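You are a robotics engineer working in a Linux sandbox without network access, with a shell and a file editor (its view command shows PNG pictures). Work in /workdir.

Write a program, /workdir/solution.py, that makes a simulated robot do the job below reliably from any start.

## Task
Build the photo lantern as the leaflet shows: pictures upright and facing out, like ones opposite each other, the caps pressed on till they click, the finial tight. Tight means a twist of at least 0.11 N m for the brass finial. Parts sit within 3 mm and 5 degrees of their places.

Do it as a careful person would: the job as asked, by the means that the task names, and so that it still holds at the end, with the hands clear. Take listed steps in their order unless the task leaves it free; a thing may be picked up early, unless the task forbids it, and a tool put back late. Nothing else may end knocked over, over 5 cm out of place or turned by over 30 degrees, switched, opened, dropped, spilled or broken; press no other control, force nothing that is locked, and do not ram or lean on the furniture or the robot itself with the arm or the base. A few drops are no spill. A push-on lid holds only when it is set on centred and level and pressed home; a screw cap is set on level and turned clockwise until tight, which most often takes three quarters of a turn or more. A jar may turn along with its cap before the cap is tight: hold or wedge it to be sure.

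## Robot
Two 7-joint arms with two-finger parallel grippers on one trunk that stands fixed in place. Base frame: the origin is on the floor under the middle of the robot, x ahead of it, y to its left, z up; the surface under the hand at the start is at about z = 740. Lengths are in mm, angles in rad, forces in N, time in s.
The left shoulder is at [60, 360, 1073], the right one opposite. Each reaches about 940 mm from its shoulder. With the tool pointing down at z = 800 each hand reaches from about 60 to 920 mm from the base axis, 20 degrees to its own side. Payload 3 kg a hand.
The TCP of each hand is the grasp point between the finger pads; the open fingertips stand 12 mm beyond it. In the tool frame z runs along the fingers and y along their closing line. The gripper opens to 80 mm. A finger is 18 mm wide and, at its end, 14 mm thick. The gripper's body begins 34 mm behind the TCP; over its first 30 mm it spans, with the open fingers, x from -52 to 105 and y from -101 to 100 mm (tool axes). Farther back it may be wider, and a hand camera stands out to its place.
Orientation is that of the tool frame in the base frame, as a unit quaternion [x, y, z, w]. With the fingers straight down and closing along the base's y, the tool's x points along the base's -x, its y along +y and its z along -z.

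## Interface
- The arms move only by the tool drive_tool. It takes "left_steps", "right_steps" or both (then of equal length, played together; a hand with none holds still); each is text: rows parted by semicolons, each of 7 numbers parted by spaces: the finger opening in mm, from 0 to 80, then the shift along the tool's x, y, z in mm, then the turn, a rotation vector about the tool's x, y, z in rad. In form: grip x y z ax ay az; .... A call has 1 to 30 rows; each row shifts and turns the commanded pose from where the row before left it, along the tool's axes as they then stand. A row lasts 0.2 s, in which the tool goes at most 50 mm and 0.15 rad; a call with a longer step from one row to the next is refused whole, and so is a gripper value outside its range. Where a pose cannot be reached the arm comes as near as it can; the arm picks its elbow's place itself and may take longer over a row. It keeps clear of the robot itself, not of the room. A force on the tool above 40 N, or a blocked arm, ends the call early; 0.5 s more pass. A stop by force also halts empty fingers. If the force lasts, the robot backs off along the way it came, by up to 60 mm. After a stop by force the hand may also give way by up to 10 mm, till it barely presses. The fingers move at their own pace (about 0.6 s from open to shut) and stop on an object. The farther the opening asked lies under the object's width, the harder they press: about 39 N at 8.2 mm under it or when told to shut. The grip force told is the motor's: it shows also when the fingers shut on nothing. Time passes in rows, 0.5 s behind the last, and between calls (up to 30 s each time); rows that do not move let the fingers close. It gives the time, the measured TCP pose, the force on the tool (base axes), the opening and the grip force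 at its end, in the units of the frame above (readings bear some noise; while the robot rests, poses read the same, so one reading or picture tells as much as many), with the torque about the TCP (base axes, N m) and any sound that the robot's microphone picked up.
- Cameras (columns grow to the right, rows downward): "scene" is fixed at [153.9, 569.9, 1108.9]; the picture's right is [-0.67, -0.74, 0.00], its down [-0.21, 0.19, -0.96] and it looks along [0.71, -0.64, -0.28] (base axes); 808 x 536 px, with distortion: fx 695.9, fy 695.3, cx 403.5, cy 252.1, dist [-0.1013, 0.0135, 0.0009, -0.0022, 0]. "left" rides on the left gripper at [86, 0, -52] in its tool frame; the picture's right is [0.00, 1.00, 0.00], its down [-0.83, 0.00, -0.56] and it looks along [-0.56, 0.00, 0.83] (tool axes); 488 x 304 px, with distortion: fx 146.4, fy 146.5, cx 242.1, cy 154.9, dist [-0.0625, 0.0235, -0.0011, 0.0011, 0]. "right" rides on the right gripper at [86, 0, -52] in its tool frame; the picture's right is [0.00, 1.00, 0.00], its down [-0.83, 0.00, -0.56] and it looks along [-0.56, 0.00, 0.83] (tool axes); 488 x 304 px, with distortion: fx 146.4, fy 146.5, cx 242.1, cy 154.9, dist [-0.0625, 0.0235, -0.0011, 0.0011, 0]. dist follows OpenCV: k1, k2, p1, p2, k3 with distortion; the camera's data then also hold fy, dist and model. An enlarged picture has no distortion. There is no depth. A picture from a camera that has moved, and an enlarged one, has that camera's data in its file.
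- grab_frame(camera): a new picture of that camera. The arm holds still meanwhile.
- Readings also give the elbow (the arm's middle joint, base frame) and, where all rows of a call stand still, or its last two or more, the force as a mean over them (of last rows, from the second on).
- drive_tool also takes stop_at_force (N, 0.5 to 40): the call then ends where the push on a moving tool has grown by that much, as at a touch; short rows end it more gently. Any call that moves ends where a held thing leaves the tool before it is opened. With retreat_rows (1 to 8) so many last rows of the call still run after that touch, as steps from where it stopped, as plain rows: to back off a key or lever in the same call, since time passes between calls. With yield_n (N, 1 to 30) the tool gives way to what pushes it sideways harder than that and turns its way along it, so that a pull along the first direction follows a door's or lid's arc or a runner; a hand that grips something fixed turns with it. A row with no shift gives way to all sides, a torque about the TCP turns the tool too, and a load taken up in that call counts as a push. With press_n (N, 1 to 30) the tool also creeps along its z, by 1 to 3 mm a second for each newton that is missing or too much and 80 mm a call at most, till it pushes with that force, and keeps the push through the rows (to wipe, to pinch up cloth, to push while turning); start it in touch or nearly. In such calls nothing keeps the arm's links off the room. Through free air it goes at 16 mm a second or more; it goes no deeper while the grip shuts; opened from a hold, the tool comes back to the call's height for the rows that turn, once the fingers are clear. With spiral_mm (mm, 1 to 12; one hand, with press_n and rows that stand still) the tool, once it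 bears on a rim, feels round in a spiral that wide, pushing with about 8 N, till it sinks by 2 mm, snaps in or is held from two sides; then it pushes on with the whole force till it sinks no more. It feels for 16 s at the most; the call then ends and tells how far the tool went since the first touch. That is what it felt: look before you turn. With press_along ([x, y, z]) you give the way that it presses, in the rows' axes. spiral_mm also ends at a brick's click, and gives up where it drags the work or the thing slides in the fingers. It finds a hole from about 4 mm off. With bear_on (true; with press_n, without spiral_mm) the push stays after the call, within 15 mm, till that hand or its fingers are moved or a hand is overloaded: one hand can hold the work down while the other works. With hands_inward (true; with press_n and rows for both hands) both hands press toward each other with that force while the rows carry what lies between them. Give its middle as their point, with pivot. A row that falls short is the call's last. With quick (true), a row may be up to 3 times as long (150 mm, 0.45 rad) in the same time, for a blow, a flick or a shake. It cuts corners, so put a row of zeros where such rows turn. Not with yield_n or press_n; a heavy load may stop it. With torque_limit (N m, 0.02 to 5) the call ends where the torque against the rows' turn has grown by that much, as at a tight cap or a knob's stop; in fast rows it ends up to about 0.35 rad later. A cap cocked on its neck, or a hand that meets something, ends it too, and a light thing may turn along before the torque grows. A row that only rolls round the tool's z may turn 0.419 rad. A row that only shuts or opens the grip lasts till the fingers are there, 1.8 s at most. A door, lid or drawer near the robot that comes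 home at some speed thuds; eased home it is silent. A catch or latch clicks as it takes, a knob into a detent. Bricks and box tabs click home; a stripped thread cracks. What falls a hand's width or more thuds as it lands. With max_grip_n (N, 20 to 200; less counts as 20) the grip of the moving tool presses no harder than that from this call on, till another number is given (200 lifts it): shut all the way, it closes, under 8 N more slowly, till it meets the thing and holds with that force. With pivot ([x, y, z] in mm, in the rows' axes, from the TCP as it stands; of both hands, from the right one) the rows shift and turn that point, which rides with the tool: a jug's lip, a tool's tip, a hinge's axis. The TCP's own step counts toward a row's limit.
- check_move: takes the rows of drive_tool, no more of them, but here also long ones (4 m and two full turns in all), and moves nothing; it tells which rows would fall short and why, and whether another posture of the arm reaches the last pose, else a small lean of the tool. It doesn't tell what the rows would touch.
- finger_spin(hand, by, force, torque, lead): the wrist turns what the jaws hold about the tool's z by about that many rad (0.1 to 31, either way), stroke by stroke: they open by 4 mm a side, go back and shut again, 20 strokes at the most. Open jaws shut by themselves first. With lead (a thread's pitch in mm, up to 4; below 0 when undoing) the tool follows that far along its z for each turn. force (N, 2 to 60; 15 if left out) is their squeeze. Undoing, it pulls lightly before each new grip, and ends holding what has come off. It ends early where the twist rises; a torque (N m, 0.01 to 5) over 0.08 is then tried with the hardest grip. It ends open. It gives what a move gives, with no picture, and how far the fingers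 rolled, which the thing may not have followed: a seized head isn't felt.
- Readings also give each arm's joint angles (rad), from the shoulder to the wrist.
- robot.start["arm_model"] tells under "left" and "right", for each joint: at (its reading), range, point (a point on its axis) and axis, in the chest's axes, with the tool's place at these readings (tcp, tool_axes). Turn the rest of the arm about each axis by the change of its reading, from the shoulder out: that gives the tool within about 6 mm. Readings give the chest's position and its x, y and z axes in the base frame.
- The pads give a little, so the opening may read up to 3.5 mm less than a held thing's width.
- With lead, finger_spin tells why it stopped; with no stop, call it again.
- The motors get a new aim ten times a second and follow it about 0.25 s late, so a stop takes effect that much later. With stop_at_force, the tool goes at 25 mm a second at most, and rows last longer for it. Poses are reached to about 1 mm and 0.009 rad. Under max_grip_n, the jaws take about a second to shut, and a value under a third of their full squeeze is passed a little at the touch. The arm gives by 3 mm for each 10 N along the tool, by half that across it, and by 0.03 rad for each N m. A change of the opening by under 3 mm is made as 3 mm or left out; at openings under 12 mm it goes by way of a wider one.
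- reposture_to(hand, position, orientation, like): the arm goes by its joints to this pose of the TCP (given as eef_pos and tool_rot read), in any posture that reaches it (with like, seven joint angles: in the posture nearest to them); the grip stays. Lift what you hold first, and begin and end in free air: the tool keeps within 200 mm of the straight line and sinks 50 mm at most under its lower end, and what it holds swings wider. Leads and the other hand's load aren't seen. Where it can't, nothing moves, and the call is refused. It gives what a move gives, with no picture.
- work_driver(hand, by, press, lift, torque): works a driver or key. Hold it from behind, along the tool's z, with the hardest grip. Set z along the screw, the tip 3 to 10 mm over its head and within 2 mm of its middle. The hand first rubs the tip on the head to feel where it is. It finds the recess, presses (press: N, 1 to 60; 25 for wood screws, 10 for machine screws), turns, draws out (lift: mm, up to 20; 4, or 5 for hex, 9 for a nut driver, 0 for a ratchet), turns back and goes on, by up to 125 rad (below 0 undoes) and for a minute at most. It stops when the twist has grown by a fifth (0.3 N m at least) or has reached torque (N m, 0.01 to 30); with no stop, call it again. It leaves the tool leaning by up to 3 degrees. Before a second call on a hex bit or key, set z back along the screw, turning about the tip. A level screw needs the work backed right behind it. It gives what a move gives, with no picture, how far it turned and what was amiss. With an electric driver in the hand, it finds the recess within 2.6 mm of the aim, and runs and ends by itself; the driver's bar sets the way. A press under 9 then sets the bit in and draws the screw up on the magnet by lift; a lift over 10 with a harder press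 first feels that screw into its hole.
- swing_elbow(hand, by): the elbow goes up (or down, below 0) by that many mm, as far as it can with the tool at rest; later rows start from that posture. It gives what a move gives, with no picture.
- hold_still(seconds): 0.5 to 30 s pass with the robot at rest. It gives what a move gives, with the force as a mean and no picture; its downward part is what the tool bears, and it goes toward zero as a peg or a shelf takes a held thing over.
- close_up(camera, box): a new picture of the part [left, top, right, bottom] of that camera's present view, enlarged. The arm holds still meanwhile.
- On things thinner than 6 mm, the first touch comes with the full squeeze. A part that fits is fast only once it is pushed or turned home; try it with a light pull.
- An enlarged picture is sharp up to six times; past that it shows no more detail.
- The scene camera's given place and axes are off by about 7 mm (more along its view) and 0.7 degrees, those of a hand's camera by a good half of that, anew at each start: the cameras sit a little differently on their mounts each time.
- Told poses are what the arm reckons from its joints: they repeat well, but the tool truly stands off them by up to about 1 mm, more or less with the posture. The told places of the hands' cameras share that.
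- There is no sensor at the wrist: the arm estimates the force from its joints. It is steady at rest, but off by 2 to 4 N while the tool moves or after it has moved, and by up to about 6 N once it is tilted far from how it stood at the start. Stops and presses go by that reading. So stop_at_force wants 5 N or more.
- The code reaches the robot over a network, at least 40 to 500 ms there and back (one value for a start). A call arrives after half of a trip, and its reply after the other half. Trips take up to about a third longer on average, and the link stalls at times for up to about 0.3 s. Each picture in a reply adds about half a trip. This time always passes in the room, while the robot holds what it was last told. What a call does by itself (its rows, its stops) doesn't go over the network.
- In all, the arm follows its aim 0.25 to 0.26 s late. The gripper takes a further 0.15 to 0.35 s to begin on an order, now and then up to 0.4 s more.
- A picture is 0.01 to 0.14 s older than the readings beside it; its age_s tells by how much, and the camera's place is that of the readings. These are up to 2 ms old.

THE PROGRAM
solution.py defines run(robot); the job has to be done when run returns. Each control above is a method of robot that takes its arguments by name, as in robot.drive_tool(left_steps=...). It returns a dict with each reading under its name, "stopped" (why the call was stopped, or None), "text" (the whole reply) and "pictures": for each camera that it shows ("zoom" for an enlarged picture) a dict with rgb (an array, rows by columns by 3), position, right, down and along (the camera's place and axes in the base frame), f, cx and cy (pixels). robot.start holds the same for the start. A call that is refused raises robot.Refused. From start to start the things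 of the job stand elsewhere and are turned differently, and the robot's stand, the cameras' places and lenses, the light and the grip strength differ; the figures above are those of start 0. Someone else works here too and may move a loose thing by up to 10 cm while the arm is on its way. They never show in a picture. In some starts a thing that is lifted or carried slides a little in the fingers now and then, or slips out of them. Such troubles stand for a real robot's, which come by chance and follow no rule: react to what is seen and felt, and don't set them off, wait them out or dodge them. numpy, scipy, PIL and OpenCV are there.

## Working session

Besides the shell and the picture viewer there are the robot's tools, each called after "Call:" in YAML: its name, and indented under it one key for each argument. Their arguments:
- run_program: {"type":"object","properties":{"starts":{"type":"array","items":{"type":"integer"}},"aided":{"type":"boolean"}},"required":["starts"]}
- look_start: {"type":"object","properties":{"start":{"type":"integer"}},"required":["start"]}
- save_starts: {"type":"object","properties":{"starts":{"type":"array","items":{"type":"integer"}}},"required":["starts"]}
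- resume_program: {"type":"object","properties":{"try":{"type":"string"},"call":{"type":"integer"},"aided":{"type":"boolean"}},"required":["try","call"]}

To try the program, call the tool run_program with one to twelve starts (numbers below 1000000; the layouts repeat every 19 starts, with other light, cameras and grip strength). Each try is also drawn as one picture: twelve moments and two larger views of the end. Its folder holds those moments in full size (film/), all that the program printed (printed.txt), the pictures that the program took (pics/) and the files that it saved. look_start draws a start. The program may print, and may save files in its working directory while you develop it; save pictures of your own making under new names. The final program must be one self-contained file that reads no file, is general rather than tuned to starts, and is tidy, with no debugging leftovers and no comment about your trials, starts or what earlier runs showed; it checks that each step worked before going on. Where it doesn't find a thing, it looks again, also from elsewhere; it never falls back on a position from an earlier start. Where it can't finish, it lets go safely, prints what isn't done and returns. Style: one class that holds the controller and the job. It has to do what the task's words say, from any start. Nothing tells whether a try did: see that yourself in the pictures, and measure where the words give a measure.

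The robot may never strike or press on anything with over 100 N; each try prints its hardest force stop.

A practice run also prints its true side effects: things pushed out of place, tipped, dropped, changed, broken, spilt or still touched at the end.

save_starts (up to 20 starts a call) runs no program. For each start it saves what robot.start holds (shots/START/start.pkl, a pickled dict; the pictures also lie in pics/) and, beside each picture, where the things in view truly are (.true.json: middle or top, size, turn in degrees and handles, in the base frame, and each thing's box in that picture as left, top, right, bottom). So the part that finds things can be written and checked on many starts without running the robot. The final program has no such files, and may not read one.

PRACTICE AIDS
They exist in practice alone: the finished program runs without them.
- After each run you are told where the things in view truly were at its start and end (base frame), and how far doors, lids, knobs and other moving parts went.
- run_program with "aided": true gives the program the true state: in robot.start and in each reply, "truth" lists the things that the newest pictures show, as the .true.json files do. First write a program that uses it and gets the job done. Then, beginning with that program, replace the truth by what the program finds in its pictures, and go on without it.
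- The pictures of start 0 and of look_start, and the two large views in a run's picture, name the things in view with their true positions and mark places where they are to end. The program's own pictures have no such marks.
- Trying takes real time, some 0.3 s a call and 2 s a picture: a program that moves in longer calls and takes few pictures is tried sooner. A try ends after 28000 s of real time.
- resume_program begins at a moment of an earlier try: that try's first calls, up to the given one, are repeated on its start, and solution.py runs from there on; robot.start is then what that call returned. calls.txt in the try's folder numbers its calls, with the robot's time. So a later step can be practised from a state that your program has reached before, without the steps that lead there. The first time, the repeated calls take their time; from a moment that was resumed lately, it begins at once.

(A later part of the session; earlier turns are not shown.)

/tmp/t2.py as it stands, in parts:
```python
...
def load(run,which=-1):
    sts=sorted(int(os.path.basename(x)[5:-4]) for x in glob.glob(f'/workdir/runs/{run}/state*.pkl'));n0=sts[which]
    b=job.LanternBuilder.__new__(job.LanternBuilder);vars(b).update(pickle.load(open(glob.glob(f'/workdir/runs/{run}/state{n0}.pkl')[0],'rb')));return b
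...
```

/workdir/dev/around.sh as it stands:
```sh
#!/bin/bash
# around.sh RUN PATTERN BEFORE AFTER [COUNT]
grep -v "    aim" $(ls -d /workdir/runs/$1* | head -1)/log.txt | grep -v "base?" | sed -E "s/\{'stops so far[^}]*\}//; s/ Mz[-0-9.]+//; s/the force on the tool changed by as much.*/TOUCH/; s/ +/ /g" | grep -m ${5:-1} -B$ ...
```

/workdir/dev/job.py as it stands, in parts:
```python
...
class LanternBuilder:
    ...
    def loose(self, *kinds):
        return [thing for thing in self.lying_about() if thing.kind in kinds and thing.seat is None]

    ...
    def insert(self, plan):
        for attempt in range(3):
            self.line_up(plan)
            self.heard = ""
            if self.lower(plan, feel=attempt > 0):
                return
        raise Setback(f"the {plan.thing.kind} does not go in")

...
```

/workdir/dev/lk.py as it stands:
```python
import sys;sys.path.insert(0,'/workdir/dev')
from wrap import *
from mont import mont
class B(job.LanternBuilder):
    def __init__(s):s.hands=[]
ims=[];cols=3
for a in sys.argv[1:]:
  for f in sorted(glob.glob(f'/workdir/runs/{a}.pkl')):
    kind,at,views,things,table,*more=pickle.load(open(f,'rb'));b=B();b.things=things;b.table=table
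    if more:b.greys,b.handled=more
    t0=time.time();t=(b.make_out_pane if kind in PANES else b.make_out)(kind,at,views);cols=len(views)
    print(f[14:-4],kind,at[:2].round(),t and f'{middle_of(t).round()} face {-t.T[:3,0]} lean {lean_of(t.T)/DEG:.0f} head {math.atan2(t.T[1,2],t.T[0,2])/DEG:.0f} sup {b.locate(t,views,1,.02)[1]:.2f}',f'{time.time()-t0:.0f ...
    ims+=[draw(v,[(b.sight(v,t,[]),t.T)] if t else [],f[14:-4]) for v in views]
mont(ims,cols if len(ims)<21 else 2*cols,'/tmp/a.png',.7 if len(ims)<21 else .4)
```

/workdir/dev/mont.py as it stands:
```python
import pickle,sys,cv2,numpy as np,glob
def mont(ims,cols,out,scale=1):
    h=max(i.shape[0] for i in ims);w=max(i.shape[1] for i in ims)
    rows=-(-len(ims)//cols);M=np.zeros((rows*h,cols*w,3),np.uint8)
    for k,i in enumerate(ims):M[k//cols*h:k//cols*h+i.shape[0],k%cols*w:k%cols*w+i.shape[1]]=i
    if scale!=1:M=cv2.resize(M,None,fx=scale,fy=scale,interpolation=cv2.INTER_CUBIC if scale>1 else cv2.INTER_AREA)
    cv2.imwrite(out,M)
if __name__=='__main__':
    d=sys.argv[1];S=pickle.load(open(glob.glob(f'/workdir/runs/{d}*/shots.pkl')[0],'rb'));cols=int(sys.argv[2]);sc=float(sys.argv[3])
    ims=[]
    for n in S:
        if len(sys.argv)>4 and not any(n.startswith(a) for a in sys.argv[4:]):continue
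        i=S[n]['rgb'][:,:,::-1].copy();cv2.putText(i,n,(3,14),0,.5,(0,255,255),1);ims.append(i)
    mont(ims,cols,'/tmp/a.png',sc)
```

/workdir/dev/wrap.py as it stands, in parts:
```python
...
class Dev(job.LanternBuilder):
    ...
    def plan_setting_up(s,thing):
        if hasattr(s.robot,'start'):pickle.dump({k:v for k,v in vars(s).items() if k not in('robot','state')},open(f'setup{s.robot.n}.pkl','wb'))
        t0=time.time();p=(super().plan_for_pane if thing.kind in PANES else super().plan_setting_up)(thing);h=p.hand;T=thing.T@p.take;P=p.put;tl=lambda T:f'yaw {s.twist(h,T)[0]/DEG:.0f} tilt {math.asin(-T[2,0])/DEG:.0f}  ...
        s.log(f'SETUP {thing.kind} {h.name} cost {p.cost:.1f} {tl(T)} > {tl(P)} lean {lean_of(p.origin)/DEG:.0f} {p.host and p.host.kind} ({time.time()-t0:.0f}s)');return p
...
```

Call:
run_program:
  starts: [15,116,119,104,101,106]

```text
start 15: the program ran to its end; ended at 962 s after 757 calls; force stops 0; side effects: none; picture: runs/032_start15/film.png
truly, at the start (base frame, mm): lantern base middle [766.0, 2.0, 804.0], turned -86.0 degrees; battery tea light middle [707.0, 171.0, 760.0], turned -144.0 degrees; diffuser tube middle [682.0, 283.0, 775.0], turned 175.0 degrees; top frame middle [676.0, -261.0, 752.0], turned -112.0 degrees; lantern roof middle [740.0, -128.0, 766.0], turned -90.0 degrees; corner post middle [859.0, -155.0, 798.0], turned -99.0 degrees; dog picture pane middle [810.0, 263.0, 791.0], turned -97.0 degrees; corner post middle [851.0, -210.0, 798.0], turned -99.0 degrees; hills picture pane middle [797.0, 151.0, 791.0], turned -97.0 degrees; corner post middle [842.0, -266.0, 798.0], turned -99.0 degrees; dog picture pane middle [886.0, 141.0, 791.0], turned -97.0 degrees; corner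 post middle [834.0, -321.0, 798.0], turned -99.0 degrees; hills picture pane middle [900.0, 252.0, 791.0], turned -97.0 degrees; push cap middle [701.0, 107.0, 747.0], turned 145.0 degrees; push cap middle [651.0, 82.0, 747.0], turned 164.0 degrees; push cap middle [656.0, -5.0, 747.0], turned 153.0 degrees
truly, at the end (base frame, mm): lantern base middle [766.0, 2.0, 804.0], turned -86.0 degrees; battery tea light middle [767.0, 2.0, 784.0], turned -95.0 degrees; diffuser tube middle [766.0, 2.0, 799.0], turned -135.0 degrees; top frame middle [676.0, -261.0, 752.0], turned -112.0 degrees; lantern roof middle [740.0, -128.0, 766.0], turned -90.0 degrees; corner post middle [808.0, 50.0, 805.0], turned -87.0 degrees; dog picture pane middle [811.0, 6.0, 807.0], turned 94.0 degrees; corner post middle [814.0, -39.0, 805.0], turned -88.0 degrees; hills picture pane middle [764.0, 47.0, 807.0], turned -176.0 degrees; corner post middle [718.0, 44.0, 805.0], turned 5.0 degrees; dog picture pane middle [722.0, -2.0, 807.0], turned -86.0 degrees; corner post middle [724.0, -46.0, 805.0], turned -87.0 degrees; hills picture pane middle [769.0, -43.0, 807.0], turned 5.0 degrees; push cap middle [701.0, 107.0, 747.0], turned 145.0 degrees; push cap middle [651.0, 82.0, 747.0], turned 164.0 degrees; push cap middle [656.0, -5.0, 747.0], turned 153.0 degrees
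Setback: the dog has slipped out.
Setback: the hills has slipped out.
The lantern is built.

start 116: the program ran to its end; ended at 1023 s after 710 calls; force stops 0; side effects: none; picture: runs/032_start116/film.png
truly, at the start (base frame, mm): lantern base middle [714.0, 31.0, 804.0], turned -75.0 degrees; battery tea light middle [615.0, 150.0, 760.0], turned 175.0 degrees; diffuser tube middle [674.0, 252.0, 775.0], turned -149.0 degrees; top frame middle [698.0, -275.0, 752.0], turned -100.0 degrees; lantern roof middle [733.0, -156.0, 766.0], turned -90.0 degrees; corner post middle [834.0, -147.0, 798.0], turned -94.0 degrees; dog picture pane middle [764.0, 304.0, 791.0], turned -84.0 degrees; corner post middle [830.0, -203.0, 798.0], turned -94.0 degrees; hills picture pane middle [775.0, 193.0, 791.0], turned -84.0 degrees; corner post middle [826.0, -259.0, 798.0], turned -94.0 degrees; dog picture pane middle [864.0, 201.0, 791.0], turned -84.0 degrees; corner post middle [822.0, -315.0, 798.0], turned -94.0 degrees; hills picture pane middle [854.0, 313.0, 791.0], turned -84.0 degrees; push cap middle [678.0, 174.0, 747.0], turned -173.0 degrees; push cap middle [676.0, 141.0, 747.0], turned -164.0 degrees; push cap middle [672.0, -73.0, 747.0], turned -175.0 degrees
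truly, at the end (base frame, mm): lantern base middle [714.0, 31.0, 804.0], turned -75.0 degrees; battery tea light middle [715.0, 30.0, 784.0], turned 160.0 degrees; diffuser tube middle [715.0, 31.0, 799.0], turned 165.0 degrees; top frame middle [698.0, -275.0, 752.0], turned -100.0 degrees; lantern roof middle [733.0, -156.0, 766.0], turned -90.0 degrees; corner post middle [660.0, 63.0, 805.0], turned 14.0 degrees; dog picture pane middle [620.0, 241.0, 741.0], turned -30.0 degrees; corner post middle [770.0, -1.0, 805.0], turned -166.0 degrees; hills picture pane middle [775.0, 193.0, 791.0], turned -84.0 degrees; corner post middle [682.0, -23.0, 805.0], turned -76.0 degrees; dog picture pane middle [671.0, 19.0, 807.0], turned -75.0 degrees; corner post middle [746.0, 86.0, 805.0], turned 14.0 degrees; hills picture pane middle [853.0, 313.0, 791.0], turned -84.0 degrees; push cap middle [678.0, 174.0, 747.0], turned -173.0 degrees; push cap middle [676.0, 141.0, 747.0], turned -164.0 degrees; push cap middle [672.0, -73.0, 747.0], turned -175.0 degrees
Setback: the dog has slipped out.
Setback: the dog has slipped out.
Setback: the hand does not get down to the dog.
Setback: the hand does not get down to the dog.
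Setback: the hand does not get down to the dog.
Setback: the hand does not get down to the dog.
Setback: the hand does not get down to the dog.
Not built in: 1 dog, 2 hills.

start 119: the program ran to its end; ended at 882 s after 665 calls; force stops 0; side effects: none; picture: runs/032_start119/film.png
truly, at the start (base frame, mm): lantern base middle [730.0, 14.0, 804.0], turned -66.0 degrees; battery tea light middle [624.0, 144.0, 760.0], turned -164.0 degrees; diffuser tube middle [658.0, 301.0, 775.0], turned -177.0 degrees; top frame middle [630.0, -258.0, 752.0], turned -86.0 degrees; lantern roof middle [768.0, -150.0, 766.0], turned -109.0 degrees; corner post middle [877.0, -114.0, 798.0], turned -91.0 degrees; dog picture pane middle [761.0, 325.0, 791.0], turned -97.0 degrees; corner post middle [876.0, -170.0, 798.0], turned -91.0 degrees; hills picture pane middle [748.0, 213.0, 791.0], turned -97.0 degrees; corner post middle [876.0, -226.0, 798.0], turned -91.0 degrees; dog picture pane middle [837.0, 203.0, 791.0], turned -97.0 degrees; corner post middle [875.0, -282.0, 798.0], turned -91.0 degrees; hills picture pane middle [851.0, 314.0, 791.0], turned -97.0 degrees; push cap middle [573.0, 28.0, 747.0], turned -179.0 degrees; push cap middle [582.0, 66.0, 747.0], turned -155.0 degrees; push cap middle [583.0, -8.0, 747.0], turned 160.0 degrees
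truly, at the end (base frame, mm): lantern base middle [730.0, 14.0, 804.0], turned -66.0 degrees; battery tea light middle [730.0, 14.0, 784.0], turned -154.0 degrees; diffuser tube middle [730.0, 14.0, 799.0], turned 162.0 degrees; top frame middle [630.0, -258.0, 752.0], turned -86.0 degrees; lantern roof middle [768.0, -150.0, 766.0], turned -109.0 degrees; corner post middle [752.0, 74.0, 805.0], turned -66.0 degrees; dog picture pane middle [771.0, 32.0, 807.0], turned 114.0 degrees; corner post middle [707.0, -46.0, 805.0], turned -66.0 degrees; hills picture pane middle [749.0, -27.0, 807.0], turned 24.0 degrees; corner post middle [670.0, 37.0, 805.0], turned -64.0 degrees; dog picture pane middle [689.0, -4.0, 807.0], turned -66.0 degrees; corner post middle [789.0, -9.0, 805.0], turned -65.0 degrees; hills picture pane middle [711.0, 56.0, 807.0], turned -156.0 degrees; push cap middle [573.0, 28.0, 747.0], turned -179.0 degrees; push cap middle [582.0, 66.0, 747.0], turned -155.0 degrees; push cap middle [583.0, -8.0, 747.0], turned 160.0 degrees
Setback: the post has slipped out.
Setback: the dog has slipped out.
Setback: the hills has slipped out.
The lantern is built.

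start 104: the program ran to its end; ended at 2208 s after 929 calls; force stops 0; side effects: none; picture: runs/032_start104/film.png
truly, at the start (base frame, mm): lantern base middle [714.0, 14.0, 804.0], turned -75.0 degrees; battery tea light middle [700.0, 131.0, 760.0], turned 168.0 degrees; diffuser tube middle [676.0, 290.0, 775.0], turned 159.0 degrees; top frame middle [714.0, -313.0, 752.0], turned -77.0 degrees; lantern roof middle [723.0, -135.0, 766.0], turned -106.0 degrees; corner post middle [860.0, -112.0, 798.0], turned -90.0 degrees; dog picture pane middle [764.0, 341.0, 791.0], turned -93.0 degrees; corner post middle [860.0, -168.0, 798.0], turned -90.0 degrees; hills picture pane middle [757.0, 229.0, 791.0], turned -93.0 degrees; corner post middle [860.0, -224.0, 798.0], turned -90.0 degrees; dog picture pane middle [847.0, 224.0, 791.0], turned -93.0 degrees; corner post middle [860.0, -280.0, 798.0], turned -90.0 degrees; hills picture pane middle [853.0, 336.0, 791.0], turned -93.0 degrees; push cap middle [599.0, 117.0, 747.0], turned 158.0 degrees; push cap middle [594.0, 26.0, 747.0], turned -172.0 degrees; push cap middle [594.0, 80.0, 747.0], turned -168.0 degrees
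truly, at the end (base frame, mm): lantern base middle [763.0, 15.0, 804.0], turned -68.0 degrees; battery tea light middle [700.0, 131.0, 760.0], turned 168.0 degrees; diffuser tube middle [676.0, 290.0, 775.0], turned 159.0 degrees; top frame middle [714.0, -313.0, 752.0], turned -77.0 degrees; lantern roof middle [723.0, -135.0, 766.0], turned -106.0 degrees; corner post middle [860.0, -112.0, 798.0], turned -90.0 degrees; dog picture pane middle [764.0, 341.0, 791.0], turned -93.0 degrees; corner post middle [860.0, -168.0, 798.0], turned -90.0 degrees; hills picture pane middle [757.0, 229.0, 791.0], turned -93.0 degrees; corner post middle [860.0, -224.0, 798.0], turned -90.0 degrees; dog picture pane middle [847.0, 224.0, 791.0], turned -93.0 degrees; corner post middle [860.0, -280.0, 798.0], turned -90.0 degrees; hills picture pane middle [853.0, 336.0, 791.0], turned -93.0 degrees; push cap middle [599.0, 117.0, 747.0], turned 158.0 degrees; push cap middle [594.0, 26.0, 747.0], turned -172.0 degrees; push cap middle [594.0, 80.0, 747.0], turned -168.0 degrees
Setback: the base is not where it was.
Setback: the light had to be set down.
Setback: no standing light is to be seen.
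Setback: no standing light is to be seen.
Setback: the light is not where it was.
Setback: the light is not where it was.
Setback: no standing light is to be seen.
Setback: the light is not where it was.
Setback: no standing light is to be seen.
Setback: no standing light is to be seen.
Not built in: 1 light, 1 tube, 4 post, 2 dog, 2 hills.

start 101: the program ran to its end; ended at 2026 s after 1212 calls; force stops 0; side effects: none; picture: runs/032_start101/film.png
truly, at the start (base frame, mm): lantern base middle [707.0, 35.0, 804.0], turned -97.0 degrees; battery tea light middle [680.0, 176.0, 760.0], turned -168.0 degrees; diffuser tube middle [671.0, 267.0, 775.0], turned -169.0 degrees; top frame middle [680.0, -286.0, 752.0], turned -99.0 degrees; lantern roof middle [721.0, -162.0, 766.0], turned -84.0 degrees; corner post middle [827.0, -78.0, 798.0], turned -84.0 degrees; dog picture pane middle [742.0, 308.0, 791.0], turned -89.0 degrees; corner post middle [833.0, -134.0, 798.0], turned -84.0 degrees; hills picture pane middle [745.0, 196.0, 791.0], turned -89.0 degrees; corner post middle [839.0, -190.0, 798.0], turned -84.0 degrees; dog picture pane middle [835.0, 198.0, 791.0], turned -89.0 degrees; corner post middle [845.0, -245.0, 798.0], turned -84.0 degrees; hills picture pane middle [832.0, 310.0, 791.0], turned -89.0 degrees; push cap middle [591.0, 82.0, 747.0], turned 161.0 degrees; push cap middle [596.0, 47.0, 747.0], turned 152.0 degrees; push cap middle [579.0, 4.0, 747.0], turned 161.0 degrees
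truly, at the end (base frame, mm): lantern base middle [707.0, 35.0, 804.0], turned -97.0 degrees; battery tea light middle [708.0, 34.0, 784.0], turned 50.0 degrees; diffuser tube middle [709.0, 34.0, 799.0], turned 124.0 degrees; top frame middle [680.0, -286.0, 752.0], turned -99.0 degrees; lantern roof middle [721.0, -162.0, 766.0], turned -84.0 degrees; corner post middle [758.0, 73.0, 805.0], turned -97.0 degrees; dog picture pane middle [846.0, 111.0, 752.0], turned 98.0 degrees; corner post middle [669.0, 85.0, 805.0], turned -8.0 degrees; hills picture pane middle [750.0, 196.0, 791.0], turned -88.0 degrees; corner post middle [657.0, -4.0, 805.0], turned -7.0 degrees; dog picture pane middle [663.0, 40.0, 807.0], turned -97.0 degrees; corner post middle [747.0, -16.0, 805.0], turned -8.0 degrees; hills picture pane middle [836.0, 311.0, 791.0], turned -88.0 degrees; push cap middle [591.0, 82.0, 747.0], turned 161.0 degrees; push cap middle [596.0, 47.0, 747.0], turned 152.0 degrees; push cap middle [579.0, 4.0, 747.0], turned 161.0 degrees
Setback: the dog has slipped out.
Setback: no grip reaches the fallen dog.
Setback: no grip reaches the fallen dog.
Setback: no grip reaches the fallen dog.
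Setback: no grip reaches the fallen dog.
Setback: no grip reaches the fallen dog.
Setback: no grip reaches the fallen dog.
Setback: no grip reaches the fallen dog.
Setback: no grip reaches the fallen dog.
Setback: no grip reaches the fallen dog.
Not built in: 1 dog, 2 hills.

start 106: the program ran to its end; ended at 679 s after 619 calls; force stops 0; side effects: none; picture: runs/032_start106/film.png
truly, at the start (base frame, mm): lantern base middle [720.0, 22.0, 804.0], turned -108.0 degrees; battery tea light middle [676.0, 151.0, 760.0], turned -154.0 degrees; diffuser tube middle [615.0, 251.0, 775.0], turned -164.0 degrees; top frame middle [690.0, -321.0, 752.0], turned -62.0 degrees; lantern roof middle [723.0, -132.0, 766.0], turned -85.0 degrees; corner post middle [863.0, -152.0, 798.0], turned -101.0 degrees; dog picture pane middle [764.0, 296.0, 791.0], turned -92.0 degrees; corner post middle [853.0, -207.0, 798.0], turned -101.0 degrees; hills picture pane middle [760.0, 184.0, 791.0], turned -92.0 degrees; corner post middle [842.0, -262.0, 798.0], turned -101.0 degrees; dog picture pane middle [850.0, 181.0, 791.0], turned -92.0 degrees; corner post middle [832.0, -317.0, 798.0], turned -101.0 degrees; hills picture pane middle [854.0, 293.0, 791.0], turned -92.0 degrees; push cap middle [615.0, 79.0, 747.0], turned -174.0 degrees; push cap middle [586.0, 30.0, 747.0], turned 167.0 degrees; push cap middle [599.0, -7.0, 747.0], turned -175.0 degrees
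truly, at the end (base frame, mm): lantern base middle [720.0, 22.0, 804.0], turned -108.0 degrees; battery tea light middle [721.0, 22.0, 784.0], turned 128.0 degrees; diffuser tube middle [720.0, 22.0, 799.0], turned 163.0 degrees; top frame middle [690.0, -321.0, 752.0], turned -62.0 degrees; lantern roof middle [723.0, -132.0, 766.0], turned -85.0 degrees; corner post middle [777.0, 51.0, 805.0], turned -110.0 degrees; dog picture pane middle [763.0, 7.0, 807.0], turned 72.0 degrees; corner post middle [691.0, 79.0, 805.0], turned -18.0 degrees; hills picture pane middle [734.0, 65.0, 807.0], turned 162.0 degrees; corner post middle [663.0, -6.0, 805.0], turned -20.0 degrees; dog picture pane middle [677.0, 36.0, 807.0], turned -107.0 degrees; corner post middle [749.0, -35.0, 805.0], turned -108.0 degrees; hills picture pane middle [706.0, -21.0, 807.0], turned -18.0 degrees; push cap middle [615.0, 79.0, 747.0], turned -174.0 degrees; push cap middle [586.0, 30.0, 747.0], turned 167.0 degrees; push cap middle [599.0, -7.0, 747.0], turned -175.0 degrees
Setback: the dog has slipped out.
Setback: the hills has slipped out.
The lantern is built.
```

```bash
cd /workdir/runs; for s in 15 116 119 104 101 106; do echo "--- $s"; grep -E "^(DROP|MADE OUT|SETUP|REPORT|WAY|END|Traceback)" 032_start$s/log.txt | sed -E 's/ +/ /g' | cut -c1-230 | head -24; done
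```

```text
--- 15
WAY hills [-40. 0. 0.]
DROP dog 4 of 45
REPORT Setback: the dog has slipped out. | call 352
MADE OUT dog at [785.43 261.97 791.53] call 382 [770.19 258.3 806.04] face [-0.98 0.22 0.01] lean 1 head -1 sup 0.88 fit70 2s
DROP hills 8 of 29
REPORT Setback: the hills has slipped out. | call 501
MADE OUT hills at [766. 98. 740.51] call 547 [746.82 92.74 765.25] face [ 0.01 -0.02 -1. ] lean 90 head -128 sup 0.96 fit90 2s
SETUP hills left cost 39.1 yaw -128 tilt 20 at [766.88 119.08 780.1 ] str 688 bend 0 > yaw -135 tilt 20 at [643.33 183.33 756.79] str 569 bend 0 lean 90 None (2s)
MADE OUT hills at [620.73 160.02 745.09] call 620 [620.92 159.55 742.18] face [ 0.01 0.01 -1. ] lean 91 head -135 sup 0.88 fit100 2s
SETUP hills left cost 6.4 yaw -135 tilt -46 at [597.65 135.9 757.5 ] str 488 bend 0 > yaw -7 tilt 45 at [842.19 255.19 824.81] str 603 bend 13 lean 91 rack (1s)
MADE OUT hills at [863.77 252.41 791.98] call 700 [863.93 252.33 791.81] face [ 0.99 -0.1 -0. ] lean 0 head 25 sup 0.96 fit109 2s
REPORT The lantern is built. | call 757
END real 1267 cpu 285
--- 116
DROP dog 8 of 45
REPORT Setback: the dog has slipped out. | call 327
MADE OUT dog at [722. 274. 740.01] call 375 [712.75 268.88 753.48] face [ 0.22 0.03 -0.98] lean 101 head 159 sup 0.93 fit62 2s
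SETUP dog left cost 37.3 yaw -19 tilt 16 at [709.79 268.54 766.59] str 528 bend 0 > yaw 60 tilt 5 at [660. 300. 754.65] str 521 bend 0 lean 90 None (2s)
REPORT Setback: the dog has slipped out. | call 434
MADE OUT dog at [692. 284. 740.01] call 479 [687.4 283.95 741.19] face [-0. 0.01 -1. ] lean 90 head -160 sup 0.94 fit72 2s
SETUP dog left cost 38.8 yaw -160 tilt -5 at [687.46 283.86 754.63] str 542 bend 0 > yaw -120 tilt -5 at [620. 240. 754.65] str 493 bend 0 lean 90 None (2s)
MADE OUT dog at [620.32 239.52 741.41] call 501 [620.38 240.32 741.56] face [-0. 0. -1.] lean 90 head -120 sup 0.87 fit74 2s
SETUP dog left cost 6.9 yaw -120 tilt -55 at [604.05 211.61 756.68] str 495 bend 0 > yaw 6 tilt 35 at [750. 301.86 824.14] str 519 bend 12 lean 90 rack (1s)
REPORT Setback: the hand does not get down to the dog. | call 507
MADE OUT dog at [624. 240. 740.01] call 551 [620.5 240.39 741.52] face [-0. 0. -1.] lean 90 head -120 sup 0.89 fit77 1s
SETUP dog left cost 6.8 yaw -120 tilt -55 at [604.12 211.73 756.65] str 495 bend 0 > yaw 6 tilt 35 at [750.22 301.86 824.24] str 519 bend 12 lean 90 rack (1s)
REPORT Setback: the hand does not get down to the dog. | call 557
MADE OUT dog at [620. 240. 740.01] call 601 [620.04 240.73 741.44] face [-0. 0. -1.] lean 90 head -120 sup 0.88 fit80 2s
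SETUP dog left cost 6.8 yaw -120 tilt -55 at [603.45 212.18 756.58] str 493 bend 0 > yaw 6 tilt 35 at [750.12 302.14 824.23] str 519 bend 12 lean 90 rack (1s)
REPORT Setback: the hand does not get down to the dog. | call 607
MADE OUT dog at [620. 240. 740.01] call 651 [619.84 240.8 741.48] face [ 0. 0. -1.] lean 90 head -120 sup 0.93 fit83 2s
SETUP dog left cost 6.9 yaw -120 tilt -55 at [603.17 212.25 756.5 ] str 492 bend 0 > yaw 6 tilt 35 at [749.98 302. 824.23] str 519 bend 12 lean 90 rack (1s)
REPORT Setback: the hand does not get down to the dog. | call 657
MADE OUT dog at [620. 242. 740.01] call 701 [619.72 240.91 741.58] face [-0. 0. -1.] lean 90 head -120 sup 0.93 fit86 2s
SETUP dog left cost 6.8 yaw -120 tilt -55 at [603.11 212.35 756.66] str 492 bend 0 > yaw 6 tilt 35 at [750.08 302.18 824.22] str 519 bend 12 lean 90 rack (1s)
REPORT Setback: the hand does not get down to the dog. | call 707
REPORT Not built in: 1 dog, 2 hills. | call 710
END real 928 cpu 107
--- 119
REPORT Setback: the post has slipped out. | call 165
MADE OUT post at [ 874.15 -281.55 798.16] call 192 [ 874.87 -281.96 798.77] face [-0.04 -1. -0. ] lean 0 head -177 sup 0.90 fit31 7s
DROP dog 1 of 2
REPORT Setback: the dog has slipped out. | call 352
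DROP hills 6 of 35
REPORT Setback: the hills has slipped out. | call 443
MADE OUT hills at [684. 174. 740.17] call 489 [692.63 174.34 753.6 ] face [ 0.28 0. -0.96] lean 106 head 179 sup 0.88 fit77 2s
SETUP hills left cost 37.2 yaw -1 tilt 21 at [688.87 174.34 766.51] str 522 bend 0 > yaw 60 tilt 5 at [660. 340. 754.81] str 517 bend 0 lean 90 None (5s)
MADE OUT hills at [659.89 340.08 744.97] call 559 [658.19 337.5 741.71] face [ 0. 0.01 -1. ] lean 90 head -120 sup 0.88 fit87 2s
SETUP hills left cost 6.2 yaw -120 tilt -45 at [649.66 322.64 757.26] str 487 bend 0 > yaw -7 tilt 45 at [832.04 316.03 808.31] str 593 bend 16 lean 90 rack (1s)
MADE OUT hills at [844.7 314.51 791.76] call 617 [845.28 314.35 791.43] face [ 0.99 -0.11 0. ] lean 0 head 159 sup 0.95 fit94 2s
REPORT The lantern is built. | call 665
END real 915 cpu 93
--- 104
REPORT Setback: the base is not where it was. | call 95
REPORT Setback: the light had to be set down. | call 116
MADE OUT light at [698.94 130.06 759.83] call 140 None 21s
MADE OUT light at [700. 130. 739.58] call 164 None 19s
MADE OUT light at [716. 138. 739.58] call 171 None 20s
MADE OUT light at [700. 146. 739.58] call 195 None 20s
MADE OUT light at [684. 146. 739.58] call 202 None 24s
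MADE OUT light at [702. 116. 739.58] call 226 None 22s
MADE OUT light at [682. 126. 739.58] call 235 None 31s
REPORT Setback: no standing light is to be seen. | call 235
MADE OUT light at [699.17 129.85 759.84] call 257 None 35s
MADE OUT light at [700. 130. 739.58] call 281 None 22s
MADE OUT light at [708. 144. 739.58] call 288 None 22s
MADE OUT light at [718. 130. 739.58] call 314 None 23s
MADE OUT light at [684. 146. 739.58] call 323 None 19s
MADE OUT light at [702. 114. 739.58] call 347 None 21s
MADE OUT light at [682. 124. 739.58] call 356 None 17s
REPORT Setback: no standing light is to be seen. | call 356
MADE OUT light at [699.19 130.23 759.84] call 382 None 20s
MADE OUT light at [700. 130. 739.58] call 408 [699.58 130.28 760.05] face [ 0.67 -0.74 0.03] lean 2 head 160 sup 0.72 fit21 20s
WAY base [-34.64 20. 0. ]
REPORT Setback: the light is not where it was. | call 437
MADE OUT light at [699.21 129.94 759.83] call 461 [699.57 130.16 759.81] face [-0.87 0.49 -0.02] lean 1 head 137 sup 0.64 fit26 20s
REPORT Setback: the light is not where it was. | call 463
--- 101
DROP dog 28 of 49
REPORT Setback: the dog has slipped out. | call 309
MADE OUT dog at [838.92 204.91 791.7 ] call 343 [843.51 112.15 753.26] face [-0.05 0.3 -0.95] lean 90 head 10 sup 0.74 fit62 3s
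MADE OUT dog at [864. 170. 740.7] call 369 None 2s
MADE OUT dog at [880. 226. 740.7] call 380 None 2s
MADE OUT dog at [846. 166. 740.7] call 406 None 3s
MADE OUT dog at [904. 304. 740.7] call 415 None 1s
MADE OUT dog at [864. 196. 740.7] call 441 None 2s
MADE OUT dog at [890. 212. 740.7] call 450 None 1s
REPORT Setback: no grip reaches the fallen dog. | call 450
MADE OUT dog at [839.29 204.74 791.72] call 476 None 2s
MADE OUT dog at [860. 112. 740.7] call 502 [843.7 112.76 753.46] face [-0.05 0.3 -0.95] lean 90 head 10 sup 0.83 fit63 4s
MADE OUT dog at [830. 124. 740.7] call 513 None 2s
MADE OUT dog at [846. 166. 740.7] call 540 None 2s
MADE OUT dog at [878. 162. 740.7] call 553 None 2s
MADE OUT dog at [866. 196. 740.7] call 579 None 2s
MADE OUT dog at [926. 252. 740.7] call 590 None 2s
REPORT Setback: no grip reaches the fallen dog. | call 590
MADE OUT dog at [839.35 204.87 791.72] call 618 None 2s
MADE OUT dog at [860. 112. 740.7] call 646 [843.82 112.59 753.24] face [-0.06 0.3 -0.95] lean 90 head 10 sup 0.87 fit64 3s
MADE OUT dog at [830. 124. 740.7] call 657 None 2s
MADE OUT dog at [858. 164. 740.7] call 686 None 2s
MADE OUT dog at [878. 162. 740.7] call 697 None 1s
MADE OUT dog at [874. 176. 740.7] call 723 None 2s
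--- 106
DROP dog 1 of 2
REPORT Setback: the dog has slipped out. | call 318
DROP hills 15 of 31
REPORT Setback: the hills has slipped out. | call 399
MADE OUT hills at [752. 106. 740.19] call 445 [745.27 93.98 777.01] face [-0.24 0.56 0.79] lean 61 head -111 sup 0.85 fit75 2s
SETUP hills left cost 38.4 yaw -98 tilt 25 at [747.27 115.43 779.35] str 586 bend 0 > yaw -120 tilt -5 at [668.5 354.72 754.83] str 525 bend 0 lean 90 None (2s)
MADE OUT hills at [660.32 339.4 744.58] call 515 [661.42 340.42 741.39] face [0.01 0.01 1. ] lean 89 head -120 sup 0.75 fit85 2s
SETUP hills left cost 6.2 yaw -120 tilt -44 at [653.14 325.77 757.27] str 490 bend 0 > yaw -1 tilt 45 at [837.71 294.04 808.08] str 600 bend 15 lean 89 rack (1s)
MADE OUT hills at [855.76 294.22 791.49] call 566 [855.65 293.84 791.53] face [-1. 0.03 0. ] lean 0 head 73 sup 0.90 fit90 3s
REPORT The lantern is built. | call 619
END real 792 cpu 106
```

```bash
cd /workdir/dev; grep -E "^(PLAN|STOCK|====|DROP|REPORT)" ../runs/032_start101/log.txt | cut -c1-420 | sed -n 14,26p; echo; W=250 ./around.sh 032_start116 "does not get down" 12 0
```

```text
==== dog call 297 real 467 cpu 36
PLAN dog left cost 7.1 from [742.1  307.79 748.64] seat [45. -0. 24.] tilt 10 spot [  0.   -18.    85.89] yaw 90>-97 stretch 601 665 lean -1 (10.8s)
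DROP dog 28 of 49
REPORT Setback: the dog has slipped out. | call 309
STOCK base(707,34,740,-7|0.00) leaflet(932,8,740,-4|0.00) tube(707,34,764,-82|1.49) light(707,34,764,-97|1.41) post(746,-16,760,83|2.21) post(657,-5,760,83|2.20) post(669,84,760,83|2.18) post(758,73,760,173|1.99) rack(789,253,749,1|0.00) frame(679,-286,748,-9|1.80) roof(721,-162,741,6|1.81) dog(839,205,749,1|1.76) hills(832,310,749,-0|1.85) hills(746,196,749,1|1.77) finial(636,-114,741,0|0.94) cap(595,47,741,-0|0.98)
==== dog call 326 real 521 cpu 47
REPORT Setback: no grip reaches the fallen dog. | call 450
STOCK base(708,34,740,-7|0.00) leaflet(932,8,740,-4|0.00) tube(708,34,765,-82|1.49) light(708,34,764,-97|1.41) post(746,-17,760,83|2.21) post(657,-5,760,83|2.20) post(669,84,760,83|2.18) post(758,73,760,173|1.99) rack(789,253,749,1|0.00) frame(680,-287,749,-9|1.81) roof(721,-163,741,6|1.83) dog(839,205,749,1|1.81) hills(832,310,749,0|1.85) hills(746,195,749,1|1.79) finial(637,-114,741,0|0.93) cap(596,47,741,0|0.98) c
==== dog call 465 real 681 cpu 65
REPORT Setback: no grip reaches the fallen dog. | call 590
STOCK base(708,34,740,-7|0.00) leaflet(932,8,740,-4|0.00) tube(708,34,765,-82|1.49) light(708,34,764,-97|1.41) post(747,-16,760,83|2.21) post(657,-5,760,83|2.20) post(669,84,760,83|2.18) post(758,73,760,173|1.99) rack(789,253,749,1|0.00) frame(680,-286,749,-9|1.82) roof(721,-162,741,6|1.81) dog(839,205,749,1|1.78) hills(832,310,749,-0|1.85) hills(746,196,749,1|1.79) finial(637,-114,741,0|0.92) cap(596,47,741,0|0.98) 
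==== dog call 605 real 850 cpu 84
REPORT Setback: no grip reaches the fallen dog. | call 734

#494 t684.9 l travel<examine n13 p[596.5,221.0,899.8] F[-0.5,0.7,0.8] w80.0/0.1 q2.20,0.87 
#496 t688.5 l travel<examine n11 p[595.0,254.8,899.3] F[-0.1,1.3,0.6] w80.0/0.1 q2.23,-0.37 
#498 t692.0 l travel<examine n11 p[626.5,269.2,899.0] F[0.3,0.8,-1.2] w80.0/0.0 q2.13,-1.59 
#500 t695.6 l travel<examine n11 p[649.7,243.3,899.9] F[-1.7,0.8,-0.5] w80.0/0.1 q2.02,-2.69 
MADE OUT dog at [620.32 239.52 741.41] call 501 [620.38 240.32 741.56] face [-0. 0. -1.] lean 90 head -120 sup 0.87 fit74 2s
SETUP dog left cost 6.9 yaw -120 tilt -55 at [604.05 211.61 756.68] str 495 bend 0 > yaw 6 tilt 35 at [750. 301.86 824.14] str 519 bend 12 lean 90 rack (1s)
#502 t702.6 l travel<reach_for n15 p[603.6,211.5,900.2] F[-1.3,-0.3,-3.5] w80.0/0.1 q2.13,-0.75 
 fit75 locate<follow 1.00 l1.00/116 thing=[ 0.04 -0.35 -0.02 -0. 0. -0.5 ]
#504 t705.4 l reach_for<grasp n7 p[603.8,210.9,767.2] F[-1.1,-0.2,-4.1] w80.0/0.1 q2.02,-0.55 
 fit76 locate<follow 1.00 l1.00/114 l1.00/116 thing=[ 0.03 0.03 -0.22 -0. 0. 0.05]
#506 t707.0 l straddle<reach_for n1 {'stop_at_force': 9} p[607.0,209.0,763.9] F[-0.4,-0.6,-4.6] w80.0/0.2 q1.98,-0.64 
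#507 t710.2 l straddle<reach_for n17 {'stop_at_force': 7} p[607.7,209.8,757.6] F[-2.7,1.1,0.9] w80.0/0.1 q1.97,-0.62 stopped in row 11 (left hand): TOUCH
REPORT Setback: the hand does not get down to the dog. | call 507
```

```bash
cd /workdir/dev; W=330 ./around.sh 032_start104 "the light had to be set down" 34 6; grep -E "^(PLAN|STOCK)" ../runs/032_start104/log.txt | cut -c1-500 | head -5;  python3 lk.py 032_start104/look140 032_start104/look408
```

```text
#63 t75.3 l raise_elbow<travel<calibrate_on_base n2 p[683.1,82.8,964.5] F[-0.7,-2.3,1.1] w80.0/0.0 q1.68,-0.99 
 fit11 locate<calibrate_on_base 0.99 l0.98/101 l1.00/165 thing=[-0.26 -0.07 0.24 -0. 0. -0.83]
 fit12 calibrate_on_base<get_ready 1.00 l0.99/101 l1.00/166 mount=[ 1.78 0.2 -6.4 0.77 3.57 2.7 ] base=[0.05 0.19 0.05 0. 0. 1.15] 0=[ 0.13 0.05 0.08 0.04 -0.34 -0.04] 1=[-0.11 -0.07 0.09 -0.49 -0.26 -0.11] 2=[ 0.01 -0.05 -0.03 -0.07 0.02 -0.02] 3=[-0.03 0.07 -0.14 0.19 -0.58 0.17]
#66 t80.1 l travel<survey n13 p[620.7,190.1,1029.8] F[-0.2,-2.1,1.2] w80.0/0.1 q2.15,0.38 
#73 t85.4 l travel<park n9 p[470.0,329.3,1240.5] F[0.3,-1.8,-0.1] w80.0/0.1 q2.10,0.07 
#74 t87.6 r travel<survey n7 p[620.2,-189.8,1029.4] F[0.4,-0.5,0.7] w80.0/0.0 q2.16,0.39 
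 fit13 locate<note_holders 0.62 l0.00/0 l0.67/43 l0.33/18 l0.00/0 l0.90/62 l0.69/26 r0.00/0 r0.00/0 r0.21/24 r0.00/0 r0.00/0 r0.13/15 thing=[ 2.42 0.05 0.12 -0. -0. 6.83]
STOCK base(714,13,740,15|0.00) leaflet(1006,96,740,0|0.00) frame(714,-313,748,13|1.79) roof(723,-135,740,-16|1.64) tube(676,290,740,-0|1.53) light(699,131,740,0|1.38) dog(763,341,748,-4|1.64) dog(843,224,748,-4|1.49) hills(756,229,748,-3|1.73) hills(849,335,748,-6|1.58) post(860,-168,752,2|2.25) post(859,-281,752,-1|2.23) post(8
 fit14 calibrate_scene<get_ready 0.99 s0.99/135 mount=[ 0.41 -3.6 7.85 2.09 -3.53 2.77]
==== light call 81 real 80 cpu 11
PLAN light left cost 5.5 from [699.19 130.56 739.57] seat [ 0. 0. 24.] tilt 5 spot [ 0. 0. 21.24] yaw -90>-75 stretch 595 646 lean 0 (4.0s)
#82 t100.1 r travel<park n7 p[599.6,-319.8,1139.8] F[3.1,0.5,0.5] w80.0/0.1 q1.97,0.07 
#83 t103.7 l travel<reach_for n14 p[698.9,129.8,898.0] F[0.7,-0.5,0.7] w52.1/0.0 q1.71,-1.24 
 fit15 locate<follow 1.00 l1.00/52 thing=[ 0.57 0.04 0.04 -0. 0. -0. ]
#85 t106.1 l reach_for<grasp n6 p[699.7,130.4,801.1] F[0.5,-1.1,1.8] w52.1/0.1 q1.69,-1.24 
 fit16 locate<follow 0.99 l0.98/53 l0.99/85 thing=[ 0.14 -0.06 0.22 -0. 0. -0. ]
#87 t109.0 l reach_for<grasp n4 {'stop_at_force': 9} p[699.8,130.5,760.6] F[-0.5,-1.9,1.8] w52.1/0.0 q1.66,-1.24 
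#88 t110.6 l set_grip<grasp<take n2 p[699.9,130.5,760.8] F[-0.6,-1.7,1.5] w34.4/44.5 q1.66,-1.24 
#89 t112.7 l take n7 p[699.9,130.8,781.2] F[0.4,-1.3,-0.3] w33.8/43.7 q1.68,-1.24 
#90 t115.1 l travel<line_up n8 p[713.3,13.7,906.9] F[0.1,-1.6,1.0] w33.8/43.7 q1.42,-0.83 
 fit17 measure<line_up 0.22 l0.37/57 l0.48/23 l0.52/33 s0.58/60 s0.66/29 l0.18/56 l0.01/96 l0.02/96 s0.31/144 s0.05/166 base=[ 3.36 1.06 -0.46 -0.07 0.13 24.74] part=[-0.88 -0.08 0.63 2.56 -1.32 -0.24] scene=[-0.54 0.28 0.65 0.05 -0.12 0.43]
REPORT Setback: the base is not where it was. | call 95
#96 t121.5 l travel<park n15 p[468.9,330.5,1238.2] F[0.3,-1.2,0.0] w33.8/43.9 q2.11,0.11 
#97 t124.5 r travel<survey n11 p[620.8,40.5,1029.6] F[0.0,-2.1,-0.3] w80.0/0.0 q1.70,0.81 
#104 t129.7 r travel<survey n8 p[619.6,-191.3,1029.9] F[0.3,-1.6,1.2] w80.0/0.0 q2.16,0.38 
 fit18 locate<note_holders 0.72 r0.00/0 r0.60/25 r0.67/30 r0.00/0 r0.69/26 r0.83/48 r0.00/0 r0.00/0 r0.68/25 r0.00/0 r0.00/0 r0.75/16 thing=[ 0.87 0.47 -0.07 -0. -0. 8.92]
STOCK base(794,-8,739,17|0.00) leaflet(1006,96,740,0|0.00) light(467,330,1217,0|1.38) frame(714,-314,747,13|1.80) roof(723,-136,739,-16|1.76) tube(676,291,740,-0|1.32) dog(846,224,748,-5|1.58) dog(763,341,748,-4|1.52) hills(853,336,748,-4|1.68) hills(757,229,748,-4|1.58) post(860,-225,751,-2|2.22) post(860,-169,751,1|2.21) post(
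==== light call 110 real 121 cpu 17
#111 t138.0 r travel<park n7 p[600.0,-320.1,1139.5] F[2.1,-0.6,1.8] w80.0/0.1 q1.96,0.07 
#112 t141.6 l travel<set_down n14 p[699.2,130.4,905.5] F[0.6,-1.4,0.2] w33.8/44.2 q1.71,-1.30 
#113 t144.2 l set_down<carry_on n9 p[699.8,130.8,774.6] F[-1.1,-1.3,1.0] w33.8/44.4 q1.67,-1.33 
#114 t146.6 l set_down<carry_on n8 {'stop_at_force': 7} p[699.1,130.1,760.9] F[0.0,0.0,4.6] w33.8/44.1 q1.66,-1.33 
#115 t148.2 l set_grip<let_go<set_down n2 p[699.3,130.3,759.9] F[0.8,-0.8,2.4] w47.9/0.0 q1.66,-1.33 
#116 t149.9 l let_go<set_down n5 p[699.1,130.0,789.4] F[0.2,-0.5,-0.7] w47.9/0.1 q1.69,-1.32 
REPORT Setback: the light had to be set down. | call 116
#117 t151.9 l back_off<back_off n6 p[699.3,130.3,810.0] F[-0.1,-1.7,-1.1] w47.9/0.0 q1.70,-1.32 
#118 t154.1 l back_off<back_off n7 p[699.1,130.3,897.8] F[0.1,-0.9,1.4] w47.9/0.0 q1.71,-1.30 
#119 t157.7 l travel<survey n14 p[619.8,190.2,1029.3] F[1.0,-1.1,0.8] w79.8/0.1 q2.16,0.35 
#126 t163.0 l travel<park n9 p[469.6,330.0,1240.0] F[0.0,0.1,0.2] w79.8/0.1 q2.10,0.20 
#127 t165.2 r travel<survey n7 p[619.1,-190.2,1029.2] F[2.6,0.1,0.2] w80.0/0.1 q2.16,0.38 
 fit19 locate<note_holders 0.63 l0.00/0 l0.63/46 l0.33/18 l0.00/0 l0.85/68 l0.69/26 r0.00/0 r0.00/0 r0.48/25 r0.00/0 r0.00/0 r0.12/16 thing=[ 0.85 -0.17 0.11 -0. -0. 10.78]
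STOCK base(714,13,740,15|0.00) leaflet(1006,96,740,0|0.00) frame(714,-313,748,13|1.79) roof(723,-135,740,-16|1.64) tube(676,290,740,-0|1.53) light(699,131,740,0|1.38) dog(763,341,748,-4|1.64) dog(843,224,748,-4|1.49) hills(756,229,748,-3|1.73) hills(849,335,748,-6|1.58) post(860,-168,752,2|2.25) post(859,-281,752,-1|2.23) post(860,-225,752,-3|2.21) post(860,-112,752,1|2.19) finial(599,-101,740,0|0.94) cap(594,26,740,-0|0.98) cap(598,116,740,-0|0.97) cap(593,79,740,-0|0.97) cap(647,-117,740,0|0.9
PLAN light left cost 5.5 from [699.19 130.56 739.57] seat [ 0.  0. 24.] tilt 5 spot [ 0.    0.   21.24] yaw -90>-75 stretch 595 646 lean 0 (4.0s)
STOCK base(794,-8,739,17|0.00) leaflet(1006,96,740,0|0.00) light(467,330,1217,0|1.38) frame(714,-314,747,13|1.80) roof(723,-136,739,-16|1.76) tube(676,291,740,-0|1.32) dog(846,224,748,-5|1.58) dog(763,341,748,-4|1.52) hills(853,336,748,-4|1.68) hills(757,229,748,-4|1.58) post(860,-225,751,-2|2.22) post(860,-169,751,1|2.21) post(860,-113,751,-0|2.19) post(860,-282,751,-0|2.15) finial(599,-101,739,-0|0.94) cap(594,26,740,0|0.97) cap(598,117,740,-0|0.97) cap(593,80,740,0|0.96) cap(647,-117,739,0|0.
STOCK base(793,-8,739,17|0.00) leaflet(1006,96,740,0|0.00) frame(713,-313,748,13|1.78) roof(723,-135,740,-16|1.66) tube(676,290,740,-0|1.53) light(699,130,740,0|1.40) dog(762,341,748,-4|1.67) dog(847,224,748,-4|1.64) hills(757,229,748,-4|1.81) hills(853,336,748,-5|1.78) post(859,-281,752,-1|2.21) post(860,-112,752,0|2.21) post(860,-168,752,2|2.19) post(860,-225,752,-2|2.14) finial(599,-101,740,0|0.94) cap(594,26,740,-0|0.98) cap(598,116,740,-0|0.97) cap(647,-117,740,0|0.96) cap(593,80,740,-0|0.9
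STOCK base(793,-9,740,17|0.00) leaflet(1006,96,740,0|0.00) frame(714,-313,748,13|1.80) roof(723,-136,740,-16|1.65) tube(676,290,740,0|1.56) light(699,130,740,0|1.39) dog(762,341,748,-4|1.68) dog(847,223,748,-4|1.68) hills(757,228,748,-3|1.80) hills(854,336,748,-5|1.77) post(859,-281,752,-1|2.20) post(860,-225,752,-3|2.20) post(860,-112,752,0|2.19) post(860,-169,752,2|2.19) finial(599,-101,740,0|0.94) cap(594,25,740,-0|0.98) cap(599,116,740,-0|0.97) cap(594,79,740,-0|0.97) cap(647,-117,740,-0|0.9
032_start104/look140 light [699. 130.] None 19s
032_start104/look408 light [700. 130.] [700. 130. 760.] face [ 0.67 -0.74  0.03] lean 2 head 160 sup 0.72 18s
```

View /tmp/a.png

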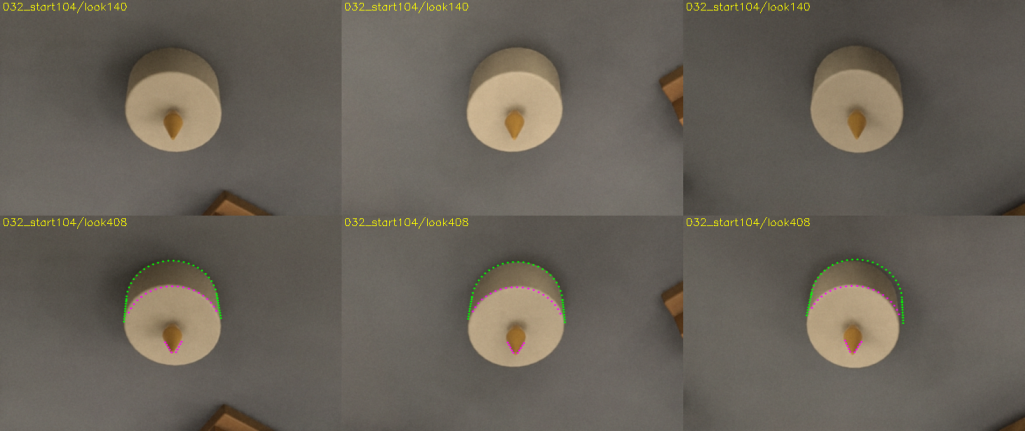

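```bash
cd /workdir/dev; ls ../runs/032_start101/*.pkl | xargs -n1 basename | tr '\n' ' '; python3 lk.py 032_start101/look343 032_start101/look476; ls /workdir /workdir/start0/pics; ls ../runs/001*/pics | head -30
```

```text
look1082.pkl look1126.pkl look1168.pkl look1210.pkl look343.pkl look369.pkl look380.pkl look406.pkl look415.pkl look441.pkl look450.pkl look476.pkl look502.pkl look513.pkl look540.pkl look553.pkl look579.pkl look590.pkl look618.pkl look646.pkl look657.pkl look686.pkl look697.pkl look723.pkl look734.pkl look760.pkl look786.pkl look797.pkl look823.pkl look836.pkl look862.pkl look873.pkl look899.pkl look923.pkl look932.pkl look958.pkl look967.pkl look993.pkl setup1038.pkl setup1082.pkl setup1126.pkl setup1168.pkl setup1210.pkl setup450.pkl setup590.pkl setup734.pkl setup873.pkl state1038.pkl state1055.pkl state1097.pkl state1141.pkl state117.pkl state1183.pkl state153.pkl state192.pkl state227.pkl state262.pkl state297.pkl state326.pkl state465.pkl state605.pkl state749.pkl state79.pkl state888.pkl 032_start101/look343 dog [839. 205.] [844. 112. 753.] face [-0.05  0.3  -0.95] lean 90 head 10 sup 0.74 2s
032_start101/look476 dog [839. 205.] None 2s
/workdir:
dev
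pics
rec
runs
shots
show_truth.py
solution.py
start0

/workdir/start0/pics:
000_left.json
000_left.png
000_right.json
000_right.png
000_scene.json
000_scene.pngls: cannot access '../runs/001*/pics': No such file or directory
```

View /tmp/a.png

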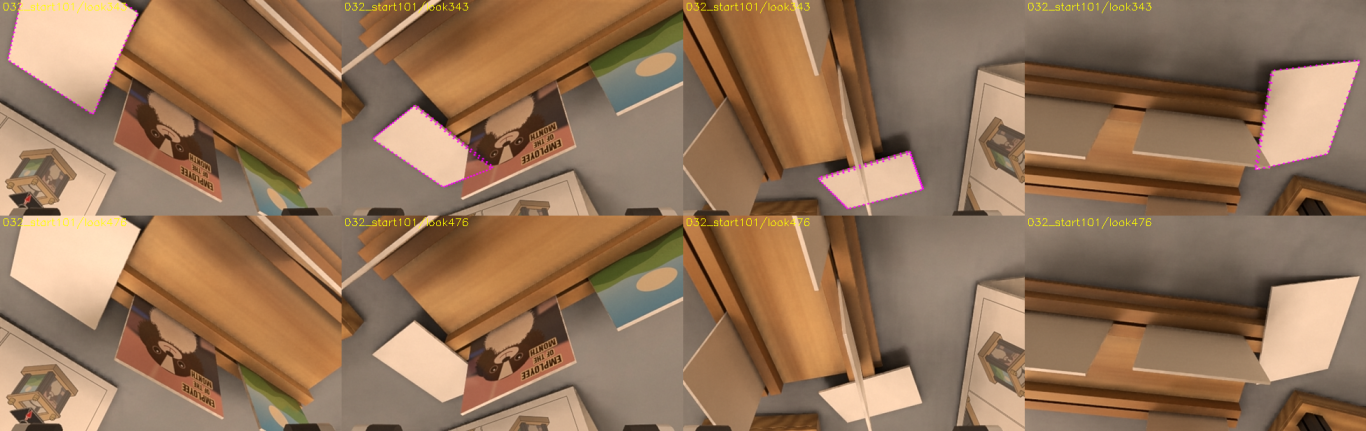

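```bash
cd /workdir; ls pics | head -30; cat > /tmp/t6.py <<'E'
import sys;sys.path.insert(0,'/workdir/dev')
from wrap import *
class L:
    n=0
    def log(s,*a):print('   ',*a,flush=True)
b=Dev.__new__(Dev);vars(b).update(pickle.load(open('/workdir/runs/032_start101/setup1038.pkl','rb')));b.robot=L()
t=[t for t in b.loose('dog')][0]
b.things=[x for x in b.things if x.kind!='hills']
try:b.plan_setting_up(t)
except job.Setback as e:print(e)
E
python3 /tmp/t6.py
```

```text
no grip reaches the fallen dog
```

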